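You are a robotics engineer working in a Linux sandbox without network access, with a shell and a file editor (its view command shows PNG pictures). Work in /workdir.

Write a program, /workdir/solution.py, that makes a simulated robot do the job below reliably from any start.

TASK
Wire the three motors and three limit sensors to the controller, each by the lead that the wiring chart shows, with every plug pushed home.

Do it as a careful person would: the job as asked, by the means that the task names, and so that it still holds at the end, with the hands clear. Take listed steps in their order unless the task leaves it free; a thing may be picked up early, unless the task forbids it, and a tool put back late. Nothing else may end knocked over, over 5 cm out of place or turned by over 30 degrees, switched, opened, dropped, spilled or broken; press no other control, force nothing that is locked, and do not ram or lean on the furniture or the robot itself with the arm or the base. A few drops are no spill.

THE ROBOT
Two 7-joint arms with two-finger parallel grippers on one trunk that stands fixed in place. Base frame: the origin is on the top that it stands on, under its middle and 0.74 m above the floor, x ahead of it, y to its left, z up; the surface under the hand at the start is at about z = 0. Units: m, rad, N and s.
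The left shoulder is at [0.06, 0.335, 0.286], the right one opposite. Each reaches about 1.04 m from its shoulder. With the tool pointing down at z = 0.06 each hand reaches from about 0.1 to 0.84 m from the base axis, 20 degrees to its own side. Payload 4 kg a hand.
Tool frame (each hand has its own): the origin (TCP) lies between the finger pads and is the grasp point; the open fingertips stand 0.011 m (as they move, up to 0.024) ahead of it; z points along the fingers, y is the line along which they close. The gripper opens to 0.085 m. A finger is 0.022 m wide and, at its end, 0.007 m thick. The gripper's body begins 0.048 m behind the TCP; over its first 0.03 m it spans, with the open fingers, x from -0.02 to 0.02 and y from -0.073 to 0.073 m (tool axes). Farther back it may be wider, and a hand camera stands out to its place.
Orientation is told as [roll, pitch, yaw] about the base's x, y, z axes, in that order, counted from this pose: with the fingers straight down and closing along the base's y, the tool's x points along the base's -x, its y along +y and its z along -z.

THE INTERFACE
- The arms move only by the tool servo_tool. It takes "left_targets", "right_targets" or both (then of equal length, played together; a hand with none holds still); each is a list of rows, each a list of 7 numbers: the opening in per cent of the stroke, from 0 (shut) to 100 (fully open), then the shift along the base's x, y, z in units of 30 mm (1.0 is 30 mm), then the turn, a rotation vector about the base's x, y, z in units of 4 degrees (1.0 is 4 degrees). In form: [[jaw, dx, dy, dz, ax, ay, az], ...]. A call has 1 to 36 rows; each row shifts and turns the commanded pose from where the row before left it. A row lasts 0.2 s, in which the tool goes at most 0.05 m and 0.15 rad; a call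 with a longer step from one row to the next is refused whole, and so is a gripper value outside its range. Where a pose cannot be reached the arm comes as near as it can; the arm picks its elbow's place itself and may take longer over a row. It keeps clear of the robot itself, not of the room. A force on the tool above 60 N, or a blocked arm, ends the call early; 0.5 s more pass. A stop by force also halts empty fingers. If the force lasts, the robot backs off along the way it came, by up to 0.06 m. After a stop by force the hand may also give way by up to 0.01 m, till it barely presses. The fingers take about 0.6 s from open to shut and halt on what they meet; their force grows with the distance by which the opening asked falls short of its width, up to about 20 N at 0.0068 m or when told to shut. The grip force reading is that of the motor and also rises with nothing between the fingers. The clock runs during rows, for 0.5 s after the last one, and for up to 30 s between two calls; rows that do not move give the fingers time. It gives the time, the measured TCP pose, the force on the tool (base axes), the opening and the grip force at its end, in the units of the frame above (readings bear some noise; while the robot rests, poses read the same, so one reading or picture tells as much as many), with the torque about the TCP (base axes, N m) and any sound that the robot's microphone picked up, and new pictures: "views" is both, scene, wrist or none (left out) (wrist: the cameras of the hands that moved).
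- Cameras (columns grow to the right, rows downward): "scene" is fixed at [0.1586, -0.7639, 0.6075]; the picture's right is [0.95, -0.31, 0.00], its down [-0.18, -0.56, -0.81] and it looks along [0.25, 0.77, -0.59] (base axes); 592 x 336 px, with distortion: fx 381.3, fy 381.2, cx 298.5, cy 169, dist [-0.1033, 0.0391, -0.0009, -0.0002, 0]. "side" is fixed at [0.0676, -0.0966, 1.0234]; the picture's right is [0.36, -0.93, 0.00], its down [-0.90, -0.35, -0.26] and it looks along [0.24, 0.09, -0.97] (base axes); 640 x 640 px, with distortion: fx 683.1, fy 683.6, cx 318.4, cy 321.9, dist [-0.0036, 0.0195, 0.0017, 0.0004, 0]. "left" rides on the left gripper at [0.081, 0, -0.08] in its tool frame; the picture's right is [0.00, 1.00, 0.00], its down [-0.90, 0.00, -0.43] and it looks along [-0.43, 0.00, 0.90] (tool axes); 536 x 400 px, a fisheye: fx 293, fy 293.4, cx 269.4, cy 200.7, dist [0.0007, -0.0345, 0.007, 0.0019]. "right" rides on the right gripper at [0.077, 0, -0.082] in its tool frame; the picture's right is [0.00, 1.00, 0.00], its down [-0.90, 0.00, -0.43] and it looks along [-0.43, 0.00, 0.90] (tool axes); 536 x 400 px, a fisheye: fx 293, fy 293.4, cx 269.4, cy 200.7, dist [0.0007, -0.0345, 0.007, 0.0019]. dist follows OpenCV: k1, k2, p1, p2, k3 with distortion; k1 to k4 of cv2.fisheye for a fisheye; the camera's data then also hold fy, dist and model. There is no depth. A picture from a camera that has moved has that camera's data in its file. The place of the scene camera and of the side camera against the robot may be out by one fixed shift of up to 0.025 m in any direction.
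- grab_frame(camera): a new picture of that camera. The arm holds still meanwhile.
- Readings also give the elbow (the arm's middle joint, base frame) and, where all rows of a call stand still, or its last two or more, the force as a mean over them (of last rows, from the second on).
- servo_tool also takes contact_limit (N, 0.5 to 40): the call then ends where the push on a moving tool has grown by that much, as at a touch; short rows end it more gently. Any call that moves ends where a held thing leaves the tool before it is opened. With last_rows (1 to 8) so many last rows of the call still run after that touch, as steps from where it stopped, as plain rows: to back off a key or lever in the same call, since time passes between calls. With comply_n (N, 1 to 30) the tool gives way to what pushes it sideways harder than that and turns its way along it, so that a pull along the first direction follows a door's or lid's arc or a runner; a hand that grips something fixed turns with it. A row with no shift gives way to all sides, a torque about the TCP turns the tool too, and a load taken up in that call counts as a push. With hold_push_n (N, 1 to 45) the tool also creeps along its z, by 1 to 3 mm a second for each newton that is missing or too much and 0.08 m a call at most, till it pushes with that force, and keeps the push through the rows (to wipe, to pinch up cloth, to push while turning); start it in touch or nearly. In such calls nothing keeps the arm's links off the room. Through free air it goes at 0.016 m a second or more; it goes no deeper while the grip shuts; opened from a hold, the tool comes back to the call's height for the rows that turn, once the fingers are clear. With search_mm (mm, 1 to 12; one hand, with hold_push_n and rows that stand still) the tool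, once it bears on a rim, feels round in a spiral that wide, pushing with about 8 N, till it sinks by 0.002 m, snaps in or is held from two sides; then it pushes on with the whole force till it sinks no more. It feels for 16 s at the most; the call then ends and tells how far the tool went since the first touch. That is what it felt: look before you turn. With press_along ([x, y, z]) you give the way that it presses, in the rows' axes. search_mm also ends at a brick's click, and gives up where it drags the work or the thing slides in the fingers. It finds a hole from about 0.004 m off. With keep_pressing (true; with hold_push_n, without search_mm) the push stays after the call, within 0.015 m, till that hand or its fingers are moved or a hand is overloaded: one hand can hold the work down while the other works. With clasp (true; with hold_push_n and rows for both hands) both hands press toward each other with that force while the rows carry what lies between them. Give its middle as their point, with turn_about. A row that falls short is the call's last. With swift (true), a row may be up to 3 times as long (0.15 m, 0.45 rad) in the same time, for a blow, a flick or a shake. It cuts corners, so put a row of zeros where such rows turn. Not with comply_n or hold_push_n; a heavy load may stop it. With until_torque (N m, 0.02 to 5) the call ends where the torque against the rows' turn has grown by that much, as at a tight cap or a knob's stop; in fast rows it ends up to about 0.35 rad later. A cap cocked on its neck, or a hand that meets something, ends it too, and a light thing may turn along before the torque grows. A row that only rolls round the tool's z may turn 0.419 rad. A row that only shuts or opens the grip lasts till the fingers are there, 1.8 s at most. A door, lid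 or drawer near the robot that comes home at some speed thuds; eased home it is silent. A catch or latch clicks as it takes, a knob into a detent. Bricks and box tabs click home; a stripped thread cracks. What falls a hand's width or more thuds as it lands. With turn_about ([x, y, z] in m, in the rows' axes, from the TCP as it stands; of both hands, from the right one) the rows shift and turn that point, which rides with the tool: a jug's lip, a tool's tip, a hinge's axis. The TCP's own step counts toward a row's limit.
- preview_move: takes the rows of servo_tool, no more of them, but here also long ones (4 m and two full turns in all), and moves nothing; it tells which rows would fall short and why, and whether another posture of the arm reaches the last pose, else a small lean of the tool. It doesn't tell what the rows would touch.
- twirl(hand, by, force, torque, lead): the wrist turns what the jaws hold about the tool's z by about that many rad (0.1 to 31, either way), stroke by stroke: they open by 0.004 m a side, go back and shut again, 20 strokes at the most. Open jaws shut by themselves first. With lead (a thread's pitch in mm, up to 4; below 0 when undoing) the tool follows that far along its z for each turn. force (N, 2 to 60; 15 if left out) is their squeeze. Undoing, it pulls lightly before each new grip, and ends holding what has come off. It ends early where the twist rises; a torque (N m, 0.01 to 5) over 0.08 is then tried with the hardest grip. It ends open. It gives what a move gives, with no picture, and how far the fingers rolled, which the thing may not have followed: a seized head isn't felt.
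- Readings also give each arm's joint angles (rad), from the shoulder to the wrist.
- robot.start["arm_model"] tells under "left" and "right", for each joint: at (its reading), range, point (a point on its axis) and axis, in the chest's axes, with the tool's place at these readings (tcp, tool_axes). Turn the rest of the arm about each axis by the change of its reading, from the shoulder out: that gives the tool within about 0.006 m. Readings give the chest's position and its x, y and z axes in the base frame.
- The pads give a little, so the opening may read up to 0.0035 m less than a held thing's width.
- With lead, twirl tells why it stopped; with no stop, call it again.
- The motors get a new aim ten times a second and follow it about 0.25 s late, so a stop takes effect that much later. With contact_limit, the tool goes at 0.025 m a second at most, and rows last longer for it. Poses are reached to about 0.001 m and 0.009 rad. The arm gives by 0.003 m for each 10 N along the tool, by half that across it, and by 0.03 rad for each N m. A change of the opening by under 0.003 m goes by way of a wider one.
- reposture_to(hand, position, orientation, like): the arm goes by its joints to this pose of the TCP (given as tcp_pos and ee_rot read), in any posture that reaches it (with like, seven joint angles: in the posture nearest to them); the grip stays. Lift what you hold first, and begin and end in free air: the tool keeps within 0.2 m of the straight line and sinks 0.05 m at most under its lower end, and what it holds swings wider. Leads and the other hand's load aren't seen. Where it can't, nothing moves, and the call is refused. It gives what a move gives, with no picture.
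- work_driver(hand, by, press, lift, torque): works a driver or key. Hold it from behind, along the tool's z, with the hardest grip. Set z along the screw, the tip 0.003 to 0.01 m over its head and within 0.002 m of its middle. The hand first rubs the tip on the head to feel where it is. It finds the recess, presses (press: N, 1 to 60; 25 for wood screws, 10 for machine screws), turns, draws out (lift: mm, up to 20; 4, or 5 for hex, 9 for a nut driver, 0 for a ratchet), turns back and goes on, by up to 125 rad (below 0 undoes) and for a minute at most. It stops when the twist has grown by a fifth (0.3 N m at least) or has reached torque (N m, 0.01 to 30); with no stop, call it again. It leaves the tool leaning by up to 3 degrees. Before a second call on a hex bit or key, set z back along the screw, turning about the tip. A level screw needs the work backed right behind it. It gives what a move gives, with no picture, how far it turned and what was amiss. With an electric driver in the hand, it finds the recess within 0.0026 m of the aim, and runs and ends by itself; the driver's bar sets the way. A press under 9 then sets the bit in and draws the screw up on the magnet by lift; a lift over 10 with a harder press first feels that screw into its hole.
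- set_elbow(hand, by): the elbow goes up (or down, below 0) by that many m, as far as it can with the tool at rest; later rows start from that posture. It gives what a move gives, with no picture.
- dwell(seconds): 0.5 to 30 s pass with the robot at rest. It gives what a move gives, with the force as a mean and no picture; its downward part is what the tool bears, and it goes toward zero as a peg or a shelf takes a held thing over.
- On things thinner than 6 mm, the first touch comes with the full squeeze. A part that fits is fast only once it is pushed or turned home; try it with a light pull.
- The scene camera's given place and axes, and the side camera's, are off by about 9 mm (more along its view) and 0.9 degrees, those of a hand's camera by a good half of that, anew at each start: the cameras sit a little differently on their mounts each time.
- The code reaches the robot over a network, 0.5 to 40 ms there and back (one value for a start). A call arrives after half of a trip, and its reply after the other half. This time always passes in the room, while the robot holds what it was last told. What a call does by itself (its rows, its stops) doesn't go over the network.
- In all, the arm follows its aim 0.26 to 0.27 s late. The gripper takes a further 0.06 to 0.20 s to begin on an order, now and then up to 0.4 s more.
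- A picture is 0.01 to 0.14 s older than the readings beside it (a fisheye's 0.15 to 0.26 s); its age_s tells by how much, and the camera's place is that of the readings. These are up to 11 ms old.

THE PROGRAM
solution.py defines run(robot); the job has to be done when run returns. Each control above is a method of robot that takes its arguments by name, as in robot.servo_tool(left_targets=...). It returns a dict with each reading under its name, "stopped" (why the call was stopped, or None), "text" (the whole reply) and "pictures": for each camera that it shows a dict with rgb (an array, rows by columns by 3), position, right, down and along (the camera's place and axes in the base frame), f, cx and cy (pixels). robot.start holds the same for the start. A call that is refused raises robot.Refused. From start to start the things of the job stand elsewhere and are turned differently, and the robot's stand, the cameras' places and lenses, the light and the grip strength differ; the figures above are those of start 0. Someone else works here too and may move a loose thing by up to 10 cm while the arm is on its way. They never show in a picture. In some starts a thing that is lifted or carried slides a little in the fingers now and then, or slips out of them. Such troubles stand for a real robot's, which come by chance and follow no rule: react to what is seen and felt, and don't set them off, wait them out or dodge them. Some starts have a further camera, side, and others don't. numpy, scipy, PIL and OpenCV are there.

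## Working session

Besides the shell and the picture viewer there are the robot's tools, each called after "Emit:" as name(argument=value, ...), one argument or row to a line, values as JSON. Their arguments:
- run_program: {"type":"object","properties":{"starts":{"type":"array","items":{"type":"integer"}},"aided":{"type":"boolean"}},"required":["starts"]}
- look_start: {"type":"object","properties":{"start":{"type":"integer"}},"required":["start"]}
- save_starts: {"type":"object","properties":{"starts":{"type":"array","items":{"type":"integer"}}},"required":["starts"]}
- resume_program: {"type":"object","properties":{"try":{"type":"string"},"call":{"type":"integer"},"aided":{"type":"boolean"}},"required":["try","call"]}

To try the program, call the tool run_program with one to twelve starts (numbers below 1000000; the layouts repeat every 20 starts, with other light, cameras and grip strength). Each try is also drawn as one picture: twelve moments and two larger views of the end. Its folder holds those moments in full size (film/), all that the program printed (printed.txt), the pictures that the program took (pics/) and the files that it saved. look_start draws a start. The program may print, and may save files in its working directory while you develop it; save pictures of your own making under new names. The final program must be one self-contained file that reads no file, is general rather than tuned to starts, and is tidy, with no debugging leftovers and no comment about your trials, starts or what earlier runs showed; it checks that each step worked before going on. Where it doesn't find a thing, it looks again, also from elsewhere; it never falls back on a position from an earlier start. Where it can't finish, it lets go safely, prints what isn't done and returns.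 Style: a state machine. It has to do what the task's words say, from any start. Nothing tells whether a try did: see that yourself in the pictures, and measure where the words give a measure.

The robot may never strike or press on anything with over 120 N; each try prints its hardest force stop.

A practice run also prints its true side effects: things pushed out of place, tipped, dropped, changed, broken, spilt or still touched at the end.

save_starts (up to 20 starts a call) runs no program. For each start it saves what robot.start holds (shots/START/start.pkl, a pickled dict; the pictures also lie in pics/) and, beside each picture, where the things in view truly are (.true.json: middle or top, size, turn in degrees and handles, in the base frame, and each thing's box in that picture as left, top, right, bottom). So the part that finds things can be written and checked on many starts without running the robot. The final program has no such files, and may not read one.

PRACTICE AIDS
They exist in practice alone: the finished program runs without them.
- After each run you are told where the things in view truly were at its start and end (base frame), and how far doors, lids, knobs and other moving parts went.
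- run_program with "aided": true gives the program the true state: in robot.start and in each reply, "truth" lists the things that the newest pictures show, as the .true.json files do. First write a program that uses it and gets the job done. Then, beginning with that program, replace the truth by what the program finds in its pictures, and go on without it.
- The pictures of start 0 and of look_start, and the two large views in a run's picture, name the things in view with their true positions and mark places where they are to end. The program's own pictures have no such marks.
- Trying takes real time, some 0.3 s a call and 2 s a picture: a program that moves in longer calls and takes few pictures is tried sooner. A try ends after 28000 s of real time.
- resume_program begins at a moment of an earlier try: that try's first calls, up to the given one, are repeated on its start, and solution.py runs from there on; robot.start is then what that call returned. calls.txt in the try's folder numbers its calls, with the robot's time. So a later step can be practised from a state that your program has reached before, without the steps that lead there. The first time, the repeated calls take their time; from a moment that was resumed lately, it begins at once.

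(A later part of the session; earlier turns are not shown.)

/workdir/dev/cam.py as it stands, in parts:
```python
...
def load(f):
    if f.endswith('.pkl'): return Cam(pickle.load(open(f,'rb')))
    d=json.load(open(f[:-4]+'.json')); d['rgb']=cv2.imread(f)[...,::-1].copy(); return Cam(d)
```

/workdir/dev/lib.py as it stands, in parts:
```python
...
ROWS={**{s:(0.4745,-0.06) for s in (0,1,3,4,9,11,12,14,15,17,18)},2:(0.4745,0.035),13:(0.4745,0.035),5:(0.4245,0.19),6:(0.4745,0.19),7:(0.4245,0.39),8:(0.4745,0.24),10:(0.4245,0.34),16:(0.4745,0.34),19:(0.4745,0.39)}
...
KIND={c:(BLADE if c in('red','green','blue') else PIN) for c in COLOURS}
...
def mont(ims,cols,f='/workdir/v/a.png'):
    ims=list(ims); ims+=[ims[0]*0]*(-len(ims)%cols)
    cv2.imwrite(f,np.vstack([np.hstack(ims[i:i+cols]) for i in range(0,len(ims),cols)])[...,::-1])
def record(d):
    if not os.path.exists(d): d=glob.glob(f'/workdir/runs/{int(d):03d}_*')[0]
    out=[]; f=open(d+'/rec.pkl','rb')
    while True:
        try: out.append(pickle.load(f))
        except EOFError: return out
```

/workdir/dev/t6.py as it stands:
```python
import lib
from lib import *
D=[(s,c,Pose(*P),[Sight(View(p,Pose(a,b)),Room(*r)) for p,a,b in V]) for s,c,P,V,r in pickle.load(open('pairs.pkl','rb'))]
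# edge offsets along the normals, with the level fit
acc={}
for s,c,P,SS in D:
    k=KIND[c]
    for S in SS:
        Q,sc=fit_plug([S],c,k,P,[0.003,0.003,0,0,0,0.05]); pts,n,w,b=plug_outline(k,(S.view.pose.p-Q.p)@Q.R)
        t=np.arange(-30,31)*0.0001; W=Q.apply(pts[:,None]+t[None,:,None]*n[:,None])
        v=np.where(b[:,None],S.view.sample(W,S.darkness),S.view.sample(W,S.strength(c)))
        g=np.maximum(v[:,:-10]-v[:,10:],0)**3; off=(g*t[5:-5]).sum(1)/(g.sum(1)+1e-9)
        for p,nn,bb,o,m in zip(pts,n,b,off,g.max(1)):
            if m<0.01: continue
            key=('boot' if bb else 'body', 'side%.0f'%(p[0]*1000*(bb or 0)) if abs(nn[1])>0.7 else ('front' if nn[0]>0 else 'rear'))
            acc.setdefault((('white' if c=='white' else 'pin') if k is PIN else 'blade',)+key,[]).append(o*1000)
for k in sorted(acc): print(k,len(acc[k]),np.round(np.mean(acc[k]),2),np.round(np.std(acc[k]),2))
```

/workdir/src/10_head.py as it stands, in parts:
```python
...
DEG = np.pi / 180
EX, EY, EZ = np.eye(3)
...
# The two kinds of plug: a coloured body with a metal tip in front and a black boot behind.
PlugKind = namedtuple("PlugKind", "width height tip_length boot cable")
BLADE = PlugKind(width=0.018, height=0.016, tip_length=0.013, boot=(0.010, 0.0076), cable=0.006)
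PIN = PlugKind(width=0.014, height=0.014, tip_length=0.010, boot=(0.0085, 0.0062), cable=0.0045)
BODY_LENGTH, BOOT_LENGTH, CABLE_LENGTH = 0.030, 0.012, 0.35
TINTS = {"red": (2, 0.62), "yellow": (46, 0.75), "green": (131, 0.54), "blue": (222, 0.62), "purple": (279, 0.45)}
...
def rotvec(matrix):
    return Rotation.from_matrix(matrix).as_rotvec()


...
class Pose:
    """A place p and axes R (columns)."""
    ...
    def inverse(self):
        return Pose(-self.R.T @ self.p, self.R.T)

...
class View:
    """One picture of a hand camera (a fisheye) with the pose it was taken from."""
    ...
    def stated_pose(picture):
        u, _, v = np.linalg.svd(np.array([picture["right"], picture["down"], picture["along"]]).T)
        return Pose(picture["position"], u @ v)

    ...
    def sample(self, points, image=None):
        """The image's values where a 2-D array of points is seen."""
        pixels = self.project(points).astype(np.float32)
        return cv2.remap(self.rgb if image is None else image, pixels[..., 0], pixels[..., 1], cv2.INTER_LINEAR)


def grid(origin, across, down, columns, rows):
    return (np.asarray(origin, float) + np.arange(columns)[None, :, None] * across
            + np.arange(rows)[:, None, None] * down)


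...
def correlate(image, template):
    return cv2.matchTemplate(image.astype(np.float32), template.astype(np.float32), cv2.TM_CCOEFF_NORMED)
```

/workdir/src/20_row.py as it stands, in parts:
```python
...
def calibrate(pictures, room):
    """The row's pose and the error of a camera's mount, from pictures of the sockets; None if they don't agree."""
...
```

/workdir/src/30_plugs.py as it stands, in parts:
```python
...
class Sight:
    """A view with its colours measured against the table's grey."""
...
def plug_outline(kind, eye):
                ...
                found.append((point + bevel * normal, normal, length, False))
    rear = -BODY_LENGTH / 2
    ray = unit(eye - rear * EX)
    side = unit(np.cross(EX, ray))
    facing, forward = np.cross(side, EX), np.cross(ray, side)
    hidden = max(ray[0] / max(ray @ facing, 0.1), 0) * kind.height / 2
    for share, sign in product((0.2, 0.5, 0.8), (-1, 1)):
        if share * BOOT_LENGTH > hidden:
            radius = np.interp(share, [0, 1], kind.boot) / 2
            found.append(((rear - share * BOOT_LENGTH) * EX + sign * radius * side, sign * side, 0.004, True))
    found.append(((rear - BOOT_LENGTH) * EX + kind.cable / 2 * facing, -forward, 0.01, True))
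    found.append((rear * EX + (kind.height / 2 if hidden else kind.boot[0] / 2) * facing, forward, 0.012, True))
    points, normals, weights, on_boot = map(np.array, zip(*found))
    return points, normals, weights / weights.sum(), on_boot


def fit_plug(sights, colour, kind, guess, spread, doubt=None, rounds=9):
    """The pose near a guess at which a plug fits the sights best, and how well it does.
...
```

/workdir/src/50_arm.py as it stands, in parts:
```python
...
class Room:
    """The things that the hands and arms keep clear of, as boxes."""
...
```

```bash
cd /workdir && python3 - <<'E'
s=open('src/10_head.py').read()
s=s.replace('"width height tip_length boot cable"','"width height tip_length cable"').replace(" boot=(0.010, 0.0076),","").replace(" boot=(0.0085, 0.0062),","")
s=s.replace("BODY_LENGTH, BOOT_LENGTH, CABLE_LENGTH = 0.030, 0.012, 0.35","BODY_LENGTH, BOOT_LENGTH, CABLE_LENGTH = 0.032, 0.010, 0.35\nBOOT_WIDTHS = (0.0098, 0.0066)")
open('src/10_head.py','w').write(s)
s=open('src/30_plugs.py').read()
s=s.replace("kind.boot","BOOT_WIDTHS")
open('src/30_plugs.py','w').write(s)
E
cd dev; python3 t6.py; cat > t7.py <<'E'
from lib import *
D=[(s,c,Pose(*P),[Sight(View(p,Pose(a,b)),Room(*r)) for p,a,b in V]) for s,c,P,V,r in pickle.load(open('pairs.pkl','rb'))]
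for s,c,P,SS in D:
    k=KIND[c]; P,s0=fit_plug(SS,c,k,P,[0.003,0.003,0,0,0,0.05]); o=[]
    for ss in (SS,SS[1:]):
        t=time.time(); Q,sc=fit_plug(ss,c,k,P,[0.002,0.001,0.003,0.1,0.1,0.03],rounds=12); d=P.inverse()@Q; o+=[round(sc-s0,3),(d.p*1000).round(1),(rotvec(d.R)/DEG).round(1)]
    print(s,c,round(s0,3),*o,round(time.time()-t,2))
E
python3 t7.py
```

```text
('blade', 'body', 'front') 28 -0.48 0.23
('blade', 'body', 'rear') 28 -0.24 0.27
('blade', 'body', 'side-0') 108 0.11 0.31
('blade', 'body', 'side0') 88 0.09 0.3
('blade', 'boot', 'front') 14 -0.23 0.18
('blade', 'boot', 'rear') 14 0.09 0.09
('blade', 'boot', 'side-18') 28 -0.36 0.27
('blade', 'boot', 'side-21') 26 -0.22 0.8
('blade', 'boot', 'side-24') 21 0.11 0.5
('pin', 'body', 'front') 20 -0.33 0.14
('pin', 'body', 'rear') 20 -0.62 0.3
('pin', 'body', 'side-0') 76 0.09 0.22
('pin', 'body', 'side0') 64 0.06 0.28
('pin', 'boot', 'front') 10 -0.23 0.13
('pin', 'boot', 'rear') 10 0.05 0.06
('pin', 'boot', 'side-18') 20 0.06 0.24
('pin', 'boot', 'side-21') 19 0.38 0.57
('pin', 'boot', 'side-24') 20 -0.04 0.23
('white', 'body', 'front') 16 -0.13 0.09
('white', 'body', 'rear') 16 -0.43 0.35
('white', 'body', 'side-0') 63 0.11 0.15
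('white', 'body', 'side0') 48 -0.01 0.21
('white', 'boot', 'front') 8 -0.44 0.21
('white', 'boot', 'rear') 8 -0.14 0.14
('white', 'boot', 'side-18') 16 -0.15 0.13
('white', 'boot', 'side-21') 16 0.44 0.62
('white', 'boot', 'side-24') 16 -0.0 0.2
0 white 0.847 -0.0 [-0.6  0.   0.8] [-0.1  1.2 -0.1] -0.011 [ 0.  -0.1  0.2] [-1.9  0.7 -0.3] 0.08
0 white 0.843 0.002 [-0.7  0.   0.8] [-0.3  1.  -0. ] -0.008 [ 1.1  0.3 -0.8] [0.8 0.4 0.3] 0.07
0 purple 0.767 -0.003 [-0.4  0.2  0.5] [ 3.2 -0.6  0.7] 0.011 [ 0.4  0.1 -0. ] [ 3.5 -0.7  1. ] 0.08
0 purple 0.773 0.001 [ 0.4 -0.  -0.5] [-0.4 -0.5  0.1] 0.015 [ 1.5 -0.2 -1.5] [-1.  -0.8  0.2] 0.07
7 purple 0.764 0.001 [-0.5 -0.1  0.8] [-1.  -0.2 -0.2] 0.013 [ 0.5 -0.4 -0.4] [-5.9 -1.  -1.6] 0.06
7 blue 0.767 -0.001 [ 0.3  0.1 -0.3] [ 1.4 -0.4  0.4] 0.028 [ 1.7  0.  -2.1] [ 2.1 -1.2  0.7] 0.08
7 green 0.748 0.005 [ 0.8  0.1 -1.1] [ 0.3 -0.5  0.1] 0.036 [ 3.3  0.2 -3.9] [ 1.2 -2.2  0.3] 0.08
7 red 0.795 0.001 [-0.7 -0.1  0.9] [-1.5  1.3 -0.3] 0.025 [-0.   0.1  0.2] [0.4 0.9 0.4] 0.07
8 white 0.854 -0.0 [-0.5 -0.   0.6] [-0.2 -0.1 -0. ] 0.021 [-0.5 -0.   0.6] [-0.6  0.3  0.1] 0.08
8 blue 0.771 0.003 [-0.6  0.1  0.4] [0.  1.1 0.1] 0.04 [-0.5  0.   0.3] [ 0.1  0.9 -0.1] 0.07
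8 blue 0.75 -0.001 [ 0.9 -0.  -1.1] [-0.2 -0.7  0. ] 0.023 [ 1.2  0.  -1.5] [-0.2 -0.6  0.1] 0.08
8 green 0.689 0.01 [ 0.4  0.2 -1. ] [5.3 1.2 0.9] 0.02 [ 1.8  0.3 -2.3] [5.2 0.4 1.1] 0.07
13 white 0.859 -0.0 [-0.3  0.1  0.4] [2.1 1.  0.5] 0.0 [ 0.6  0.1 -0.5] [-0.2  0.3 -0. ] 0.08
13 purple 0.757 -0.009 [ 0.6  0.2 -0.9] [ 2.6 -0.4  0.7] 0.005 [ 1.5  0.2 -1.9] [ 2.1 -1.1  0.9] 0.07
13 purple 0.775 -0.01 [-0.3 -0.3  0.4] [-3.7  0.1 -0.9] 0.014 [ 0.2  0.1 -0.5] [3.1 0.2 0.4] 0.08
13 blue 0.806 0.003 [-0.9  0.   1.4] [-0.2  0.7  0.1] 0.03 [-0.3 -0.1  0.7] [-0.6  0.3 -0.3] 0.07
```

```bash
cd /workdir/dev && cat > t8.py <<'E'
from lib import *
ims=[];out={}
for s in (0,7,8,13):
    R=record(f'../runs/007_start{s}'); h='left' if s in(7,8) else 'right'
    pics=[r['pictures'][h] for n,k,r in R[1:] if isinstance(r,dict) and h in r.get('pictures',{})]
    f,m=ROWS[s]; row,mount=calibrate(pics[:3],Room(f,m,m+.46))
    out[s]=(row.p,[(p,(View.stated_pose(p)@mount).p,(View.stated_pose(p)@mount).R) for p in pics[3:6]])
    ims+=[p['rgb'] for p in pics[2:6]]
pickle.dump(out,open('chart.pkl','wb')); mont([cv2.resize(i,None,fx=.9,fy=.9,interpolation=cv2.INTER_AREA) for i in ims],4)
# plane sweep
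for s,(row,V) in out.items():
    V=[View(p,Pose(a,b)) for p,a,b in V]; best=[]
    for x0 in np.arange(0.05,0.13,0.002):
        for lean in range(30,62,1):
            d=np.array([np.sin(lean*DEG),0,np.cos(lean*DEG)])
            P=grid([row[0]+x0,row[1]+0.06,0]+0.05*d,-0.002*EY,0.002*d,60,70)
            a,b=(v.sample(P).astype(np.float32) for v in V[:2]); best.append((correlate(a,b)[0,0],x0,lean))
    print(s,max(best))
E
python3 t8.py
```

```text
0 (np.float32(0.9288703), np.float64(0.08000000000000003), 30)
7 (np.float32(0.9332885), np.float64(0.08800000000000004), 30)
8 (np.float32(0.93025637), np.float64(0.07400000000000002), 30)
13 (np.float32(0.94445384), np.float64(0.08600000000000003), 30)
```

View /workdir/v/a.png

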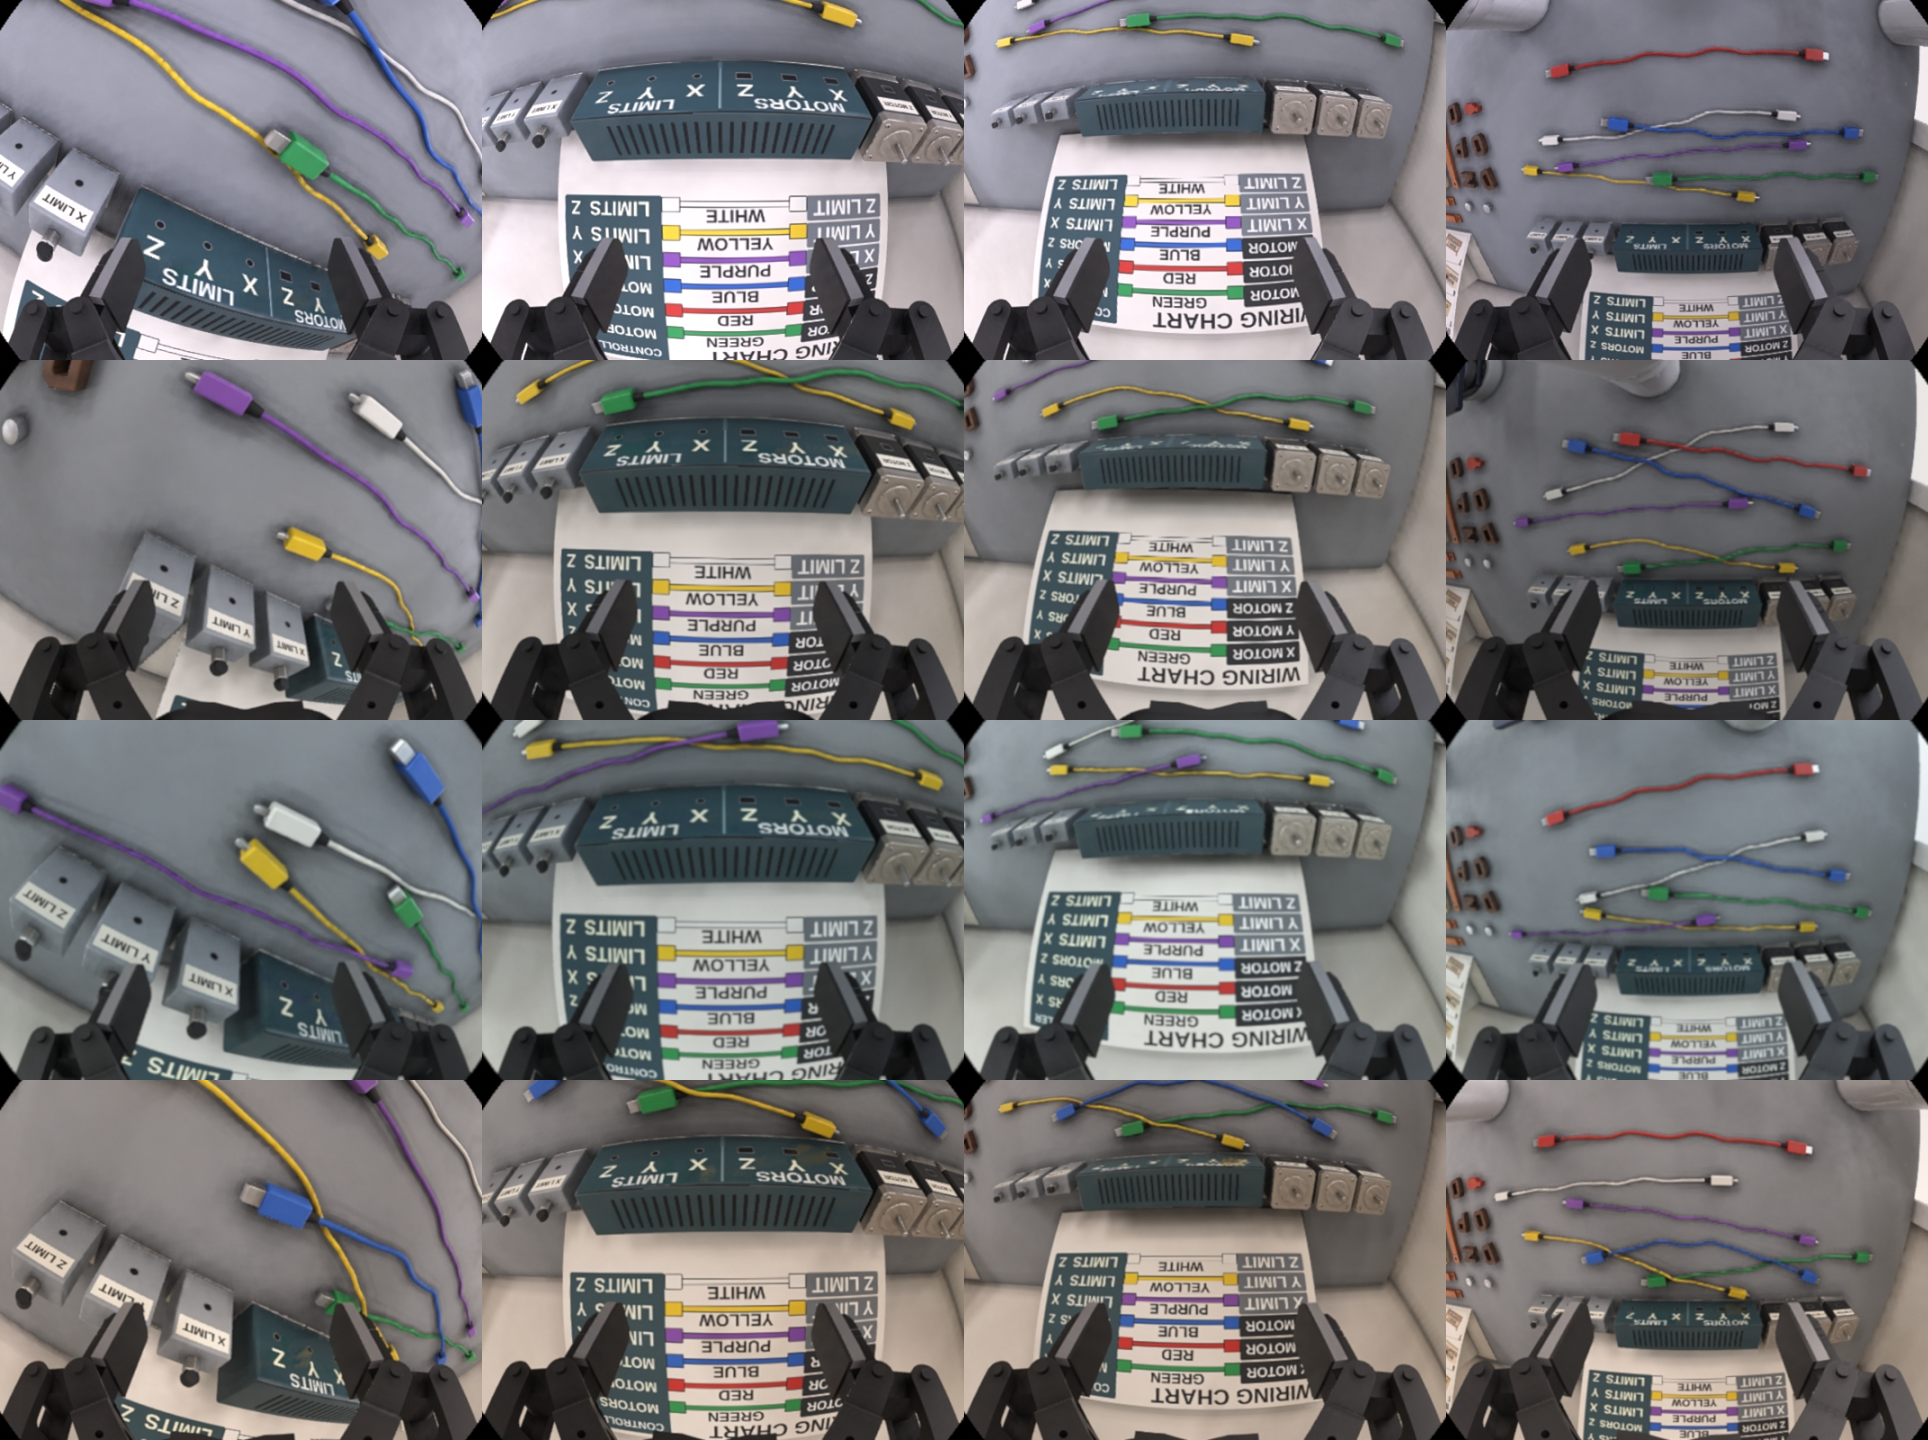

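```bash
cd /workdir; ls -la . src dev runs; cat src/10_head.py src/20_row.py
```

```text
.:
total 80
drwxr-xr-x 10 agent agent  4096 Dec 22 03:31 .
drwxr-xr-x 22 root  root   4096 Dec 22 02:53 ..
drwxr-xr-x  2 agent agent  4096 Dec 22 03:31 __pycache__
drwxr-xr-x  2 agent agent  4096 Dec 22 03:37 dev
drwxr-xr-x  2 agent agent  4096 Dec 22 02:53 pics
drwxr-xr-x 11 agent agent  4096 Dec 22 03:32 runs
drwxr-xr-x 22 agent agent  4096 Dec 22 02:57 shots
-rw-r--r--  1 agent agent 39310 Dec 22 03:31 solution.py
drwxr-xr-x  2 agent agent  4096 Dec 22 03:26 src
drwxr-xr-x  3 agent agent  4096 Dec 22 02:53 start0
drwxr-xr-x  2 agent agent  4096 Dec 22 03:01 v

dev:
total 27768
drwxr-xr-x  2 agent agent     4096 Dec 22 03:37 .
drwxr-xr-x 10 agent agent     4096 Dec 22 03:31 ..
-rw-r--r--  1 agent agent     2725 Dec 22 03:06 ba0.py
-rw-r--r--  1 agent agent     3198 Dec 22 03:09 base.py
-rwxr-xr-x  1 agent agent      294 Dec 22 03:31 build.sh
-rw-r--r--  1 agent agent     1860 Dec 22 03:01 cam.py
-rw-r--r--  1 agent agent  7727234 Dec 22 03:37 chart.pkl
-rw-r--r--  1 agent agent      887 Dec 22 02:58 e1.py
-rw-r--r--  1 agent agent     1297 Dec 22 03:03 e2.py
-rw-r--r--  1 agent agent     2667 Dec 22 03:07 e3.py
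-rw-r--r--  1 agent agent     1364 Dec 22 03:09 e4.py
-rw-r--r--  1 agent agent     3192 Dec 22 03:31 e5.py
-rw-r--r--  1 agent agent     1771 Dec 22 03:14 kin0.py
-rw-r--r--  1 agent agent     3355 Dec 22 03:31 lib.py
-rw-r--r--  1 agent agent      705 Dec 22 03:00 mont.py
-rw-r--r--  1 agent agent 20608496 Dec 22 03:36 pairs.pkl
-rw-r--r--  1 agent agent      999 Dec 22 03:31 rec.py
-rw-r--r--  1 agent agent      421 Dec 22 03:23 t1.py
-rw-r--r--  1 agent agent     1139 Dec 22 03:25 t2.py
-rw-r--r--  1 agent agent      933 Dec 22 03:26 t3.py
-rw-r--r--  1 agent agent      402 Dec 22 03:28 t4.py
-rw-r--r--  1 agent agent     1231 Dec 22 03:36 t5.py
-rw-r--r--  1 agent agent     1060 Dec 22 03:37 t6.py
-rw-r--r--  1 agent agent      485 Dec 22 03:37 t7.py
-rw-r--r--  1 agent agent      998 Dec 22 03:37 t8.py

runs:
total 44
drwxr-xr-x 11 agent agent 4096 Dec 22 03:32 .
drwxr-xr-x 10 agent agent 4096 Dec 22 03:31 ..
drwxr-xr-x  3 agent agent 4096 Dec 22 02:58 002_start4
drwxr-xr-x  4 agent agent 4096 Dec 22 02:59 003_start0
drwxr-xr-x  4 agent agent 4096 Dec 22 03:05 004_start0
drwxr-xr-x  4 agent agent 4096 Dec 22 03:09 005_start0
drwxr-xr-x  4 agent agent 4096 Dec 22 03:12 006_start0
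drwxr-xr-x  4 agent agent 4096 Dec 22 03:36 007_start0
drwxr-xr-x  4 agent agent 4096 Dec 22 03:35 007_start13
drwxr-xr-x  4 agent agent 4096 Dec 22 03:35 007_start7
drwxr-xr-x  4 agent agent 4096 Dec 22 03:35 007_start8

src:
total 52
drwxr-xr-x  2 agent agent 4096 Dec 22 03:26 .
drwxr-xr-x 10 agent agent 4096 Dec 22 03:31 ..
-rw-r--r--  1 agent agent 6990 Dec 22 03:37 10_head.py
-rw-r--r--  1 agent agent 4600 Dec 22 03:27 20_row.py
-rw-r--r--  1 agent agent 7374 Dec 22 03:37 30_plugs.py
-rw-r--r--  1 agent agent 7574 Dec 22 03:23 50_arm.py
-rw-r--r--  1 agent agent 8558 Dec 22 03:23 60_hand.py
"""Wires three motors and three limit sensors to the controller, as the wiring chart shows.

The hand cameras are calibrated on the sockets and the chart is read. Then one plug after the
other is found, picked up, measured in the fingers, pushed home and checked. A plug that cannot
be taken where it lies is first moved to a better place. Lengths are in m, angles in rad.
"""
from collections import namedtuple
from dataclasses import dataclass, field
from itertools import permutations, product

import cv2
import numpy as np
from scipy.optimize import least_squares
from scipy.spatial.transform import Rotation

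DEG = np.pi / 180
EX, EY, EZ = np.eye(3)
HANDS = ("left", "right")

# The two kinds of plug: a coloured body with a metal tip in front and a black boot behind.
PlugKind = namedtuple("PlugKind", "width height tip_length cable")
BLADE = PlugKind(width=0.018, height=0.016, tip_length=0.013, cable=0.006)
PIN = PlugKind(width=0.014, height=0.014, tip_length=0.010, cable=0.0045)
BODY_LENGTH, BOOT_LENGTH, CABLE_LENGTH = 0.032, 0.010, 0.35
BOOT_WIDTHS = (0.0098, 0.0066)
TINTS = {"red": (2, 0.62), "yellow": (46, 0.75), "green": (131, 0.54), "blue": (222, 0.62), "purple": (279, 0.45)}
COLOURS = (*TINTS, "white")     # a tint is a hue in degrees and a saturation

# The sockets lie in one upright plane that faces the robot. Offsets run along y from the
# controller's middle; greys are those of the face, the rim and the opening; line is the chart's.
Socket = namedtuple("Socket", "name offset kind greys line on_controller")
MOTOR_GREYS, CONTROLLER_GREYS, SENSOR_GREYS = (40, 110, 27), (68, 135, 32), (140, 140, 45)
SOCKETS = (
    [Socket(f"{a} MOTOR", 0.297 - 0.066 * i, BLADE, MOTOR_GREYS, i, False) for i, a in enumerate("XYZ")]
    + [Socket(f"MOTORS {a}", 0.1 - 0.04 * i, BLADE, CONTROLLER_GREYS, i, True) for i, a in enumerate("XYZ")]
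    + [Socket(f"LIMITS {a}", -0.02 - 0.04 * i, PIN, CONTROLLER_GREYS, 3 + i, True) for i, a in enumerate("XYZ")]
    + [Socket(f"{a} LIMIT", -0.167 - 0.06 * i, PIN, SENSOR_GREYS, 3 + i, False) for i, a in enumerate("XYZ")]
)
SOCKET_HEIGHT, DEVICE_HEIGHT, DEVICE_DEPTH = 0.033, 0.078, 0.06
ROW_SPAN = (-0.312, 0.327)

STROKE = 0.085
FINGER_THICKNESS, FINGER_WIDTH = 0.007, 0.022
FINGERTIP = 0.0238          # ahead of the TCP, at the openings that the plugs need
TOOL_DOWN = np.diag([-1.0, 1.0, -1.0])
JOINT_SPEED = 0.35          # rad/s, when the arm goes by its joints


# ---------------------------------------------------------------- geometry

def turn(axis, angle):
    """Rotation matrices about a base axis (0, 1 or 2), for one angle or an array of them."""
    c, s = np.cos(angle), np.sin(angle)
    i, j = (axis + 1) % 3, (axis + 2) % 3
    m = np.zeros(np.shape(angle) + (3, 3))
    m[..., axis, axis], m[..., i, i], m[..., j, j], m[..., j, i], m[..., i, j] = 1, c, c, s, -s
    return m


def attitude(yaw=0.0, pitch=0.0, roll=0.0):
    return turn(2, yaw) @ turn(1, pitch) @ turn(0, roll)


def rotvec(matrix):
    return Rotation.from_matrix(matrix).as_rotvec()


def from_rotvec(vector):
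    return Rotation.from_rotvec(vector).as_matrix()


def wrap(angle):
    return (angle + np.pi) % (2 * np.pi) - np.pi


def norm(v):
    return np.linalg.norm(v, axis=-1)


def unit(v):
    return v / np.maximum(norm(v), 1e-12)[..., None]


class Pose:
    """A place p and axes R (columns)."""

    def __init__(self, p, R):
        self.p, self.R = np.array(p, float), np.array(R, float)

    def __matmul__(self, other):
        return Pose(self.p + self.R @ other.p, self.R @ other.R)

    def inverse(self):
        return Pose(-self.R.T @ self.p, self.R.T)

    def shifted(self, shift):
        return Pose(self.p + shift, self.R)

    def apply(self, points):
        return np.asarray(points) @ self.R.T + self.p

    @property
    def yaw(self):
        return np.arctan2(self.R[1, 0], self.R[0, 0])


def hand_pose(p, yaw=0.0, tilt=0.0, roll=0.0):
    """The fingers point down, and by tilt ahead; the camera trails behind."""
    return Pose(p, attitude(yaw, -tilt, roll) @ TOOL_DOWN)


class View:
    """One picture of a hand camera (a fisheye) with the pose it was taken from."""

    def __init__(self, picture, pose=None):
        self.picture, self.rgb = picture, np.ascontiguousarray(picture["rgb"][..., :3])
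        self.pose = pose or self.stated_pose(picture)
        self.focal = np.array([picture["f"], picture.get("fy", picture["f"])])
        self.centre = np.array([picture["cx"], picture["cy"]])
        self.lens = np.r_[np.asarray(picture["dist"], float)[3::-1], 1.0]

    @staticmethod
    def stated_pose(picture):
        u, _, v = np.linalg.svd(np.array([picture["right"], picture["down"], picture["along"]]).T)
        return Pose(picture["position"], u @ v)

    def project(self, points):
        q = (np.asarray(points) - self.pose.p) @ self.pose.R
        r = np.hypot(q[..., 0], q[..., 1]) + 1e-12
        angle = np.minimum(np.arctan2(r, q[..., 2]), 1.6)
        return q[..., :2] * (angle * np.polyval(self.lens, angle ** 2) / r)[..., None] * self.focal + self.centre

    def rays(self, pixels):
        m = (np.asarray(pixels, float) - self.centre) / self.focal
        angle = d = norm(m) + 1e-12
        for _ in range(6):
            angle = d / np.polyval(self.lens, angle ** 2)
        return np.concatenate([m * (np.sin(angle) / d)[..., None], np.cos(angle)[..., None]], -1) @ self.pose.R.T

    def on_level(self, pixels, z):
        rays = self.rays(pixels)
        return self.pose.p + rays * ((z - self.pose.p[2]) / np.minimum(rays[..., 2], -1e-3))[..., None]

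    def inside(self, pixels, border=4):
        height, width = self.rgb.shape[:2]
        u, v = pixels[..., 0], pixels[..., 1]
        return ((u > border) & (u < width - border) & (v > border) & (v < height - border)
                & (norm((pixels - self.centre) / self.focal) < 1.01))

    def sample(self, points, image=None):
        """The image's values where a 2-D array of points is seen."""
        pixels = self.project(points).astype(np.float32)
        return cv2.remap(self.rgb if image is None else image, pixels[..., 0], pixels[..., 1], cv2.INTER_LINEAR)


def grid(origin, across, down, columns, rows):
    return (np.asarray(origin, float) + np.arange(columns)[None, :, None] * across
            + np.arange(rows)[:, None, None] * down)


def best_match(scores):
    """Column and row (with fractions) and height of the highest score; None at the border."""
    row, column = np.unravel_index(scores.argmax(), scores.shape)
    if not (0 < row < scores.shape[0] - 1 and 0 < column < scores.shape[1] - 1):
        return None

    def vertex(a, b, c):
        return (a - c) / (2 * (a - 2 * b + c) - 1e-9)
    return (column + vertex(*scores[row, column - 1:column + 2]),
            row + vertex(*scores[row - 1:row + 2, column]), scores[row, column])


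def correlate(image, template):
    return cv2.matchTemplate(image.astype(np.float32), template.astype(np.float32), cv2.TM_CCOEFF_NORMED)


# ---------------------------------------------------------------- the row of devices

def find_row(view):
    """Where the controller's middle meets the sockets' plane, from above: (score, x, y)."""
    step = 0.002
    x, y = np.meshgrid(0.075 - step * np.arange(46), 0.35 - step * np.arange(255), indexing="ij")
    on_row = (x > 0) & (x < DEVICE_DEPTH - 0.004)
    controller = on_row & (abs(y) < 0.122)
    motors = on_row & np.any([abs(y - s.offset) < 0.028 for s in SOCKETS[:3]], axis=0)
    origin = np.array([0.75, view.pose.p[1] + 0.55, DEVICE_HEIGHT])
    points = grid(origin, -step * EY, -step * EX, 550, 250)
    seen = view.inside(view.project(points))
    logs = np.log(view.sample(points) + 8.0)
    logs[~seen] = np.median(logs[seen], axis=0)
    warmth = logs[..., 0] - logs[..., 1:].mean(-1)
    warmth = np.clip(warmth - np.median(warmth), -0.4, 0.15)
    brightness = np.clip(logs.mean(-1) - np.median(logs), -0.6, 0.3)
    match = best_match(0.7 * correlate(warmth, 0.3 * motors - controller)
                       + 0.3 * correlate(brightness, 0.5 * motors - controller))
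    if match is None:
        return 0.0, 0.0, 0.0
    return match[2], origin[0] - step * match[1] - x[0, 0], origin[1] - step * match[0] - y[0, 0]


def find_table_edge(view, row):
    """The y of the table's left edge, beyond which a wall may stand; None where none is seen."""
    step = 0.002
    points = grid([row[0] + 0.15, row[1] + ROW_SPAN[1] + 0.06, 0], step * EY, -step * EX, 150, 150)
    logs = cv2.GaussianBlur(np.log(view.sample(points) + 8.0), (0, 0), 1.5)
    seen = view.inside(view.project(points), 8)
    change = np.median(np.where(seen[:, 6:] & seen[:, :-6], norm(logs[:, 6:] - logs[:, :-6]), 0), axis=0)
    if change.max() < 0.08:
        return None
    return points[0, 3 + np.argmax(change > 0.6 * change.max()), 1]


PATCH_STEP = 0.00025


def socket_template(socket, blur):
    half = np.array([40, 32] if socket.kind is BLADE else [28, 28])
    y, z = np.meshgrid(*[(np.arange(8 * h + 4) - 4 * h - 1.5) * PATCH_STEP / 4 for h in half])
    outside = np.maximum(abs(y) - 0.0063, abs(z) - 0.0043) if socket.kind is BLADE else np.hypot(y, z) - 0.00305
    face, rim, opening = socket.greys
    fine = np.where(outside < 0, opening, np.where(outside < 0.001, rim, face)).astype(np.float32)
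    return cv2.GaussianBlur(cv2.resize(fine, tuple(2 * half + 1), interpolation=cv2.INTER_AREA), (0, 0), blur)


def find_socket(view, socket, place, reach):
    """The pixel at which an empty socket is seen within reach of a place, or None."""
    if not view.inside(view.project(place), 20) or unit(place - view.pose.p)[0] < 0.42:
        return None
    margin, matches = int(reach / PATCH_STEP), []
    for blur in (1.5, 3.0, 4.5):
        template = socket_template(socket, blur)
        rows, columns = np.array(template.shape) + 2 * margin
        corner = place + np.array([0, columns - 1, rows - 1]) * PATCH_STEP / 2
        patch = view.sample(grid(corner, -PATCH_STEP * EY, -PATCH_STEP * EZ, columns, rows)).mean(-1)
        matches.append(best_match(correlate(patch, template)) or (0, 0, 0))
    column, row, score = max(matches, key=lambda match: match[2])
    return view.project(place - np.array([0, column - margin, row - margin]) * PATCH_STEP) if score > 0.8 else None


def calibrate(pictures, room):
    """The row's pose and the error of a camera's mount, from pictures of the sockets; None if they don't agree."""
    def unpack(v):
        return Pose([room.face, room.middle, SOCKET_HEIGHT] + v[:3], turn(2, v[3])), Pose(v[4:7], from_rotvec(v[7:]))

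    def predict(v):
        row, mount = unpack(v)
        return row.apply([s.offset * EY for s in SOCKETS]), [View(p, View.stated_pose(p) @ mount) for p in pictures]

    def misfit(v):
        places, views = predict(v)
        return np.array([views[i].project(places[k]) - pixel for i, k, pixel in seen])
    doubt = np.array([0.02, 0.02, 0.0003, 0.003] + [0.005] * 3 + [0.01] * 3)
    v = np.zeros(10)
    for reach in (0.016, 0.006, 0.003):
        places, views = predict(v)
        seen = [(i, k, find_socket(view, socket, places[k], reach))
                for i, view in enumerate(views) for k, socket in enumerate(SOCKETS)]
        seen = [sighting for sighting in seen if sighting[2] is not None]
        if len(seen) < 6:
            return None
        v = least_squares(lambda v: np.r_[misfit(v).ravel() / 0.4, v / doubt], v, loss="soft_l1", x_scale=doubt).x
    agreeing = np.bincount([i for i, _, _ in seen], norm(misfit(v)) < 1.0)
    return unpack(v) if np.sum(agreeing >= 2) >= 3 else None
```

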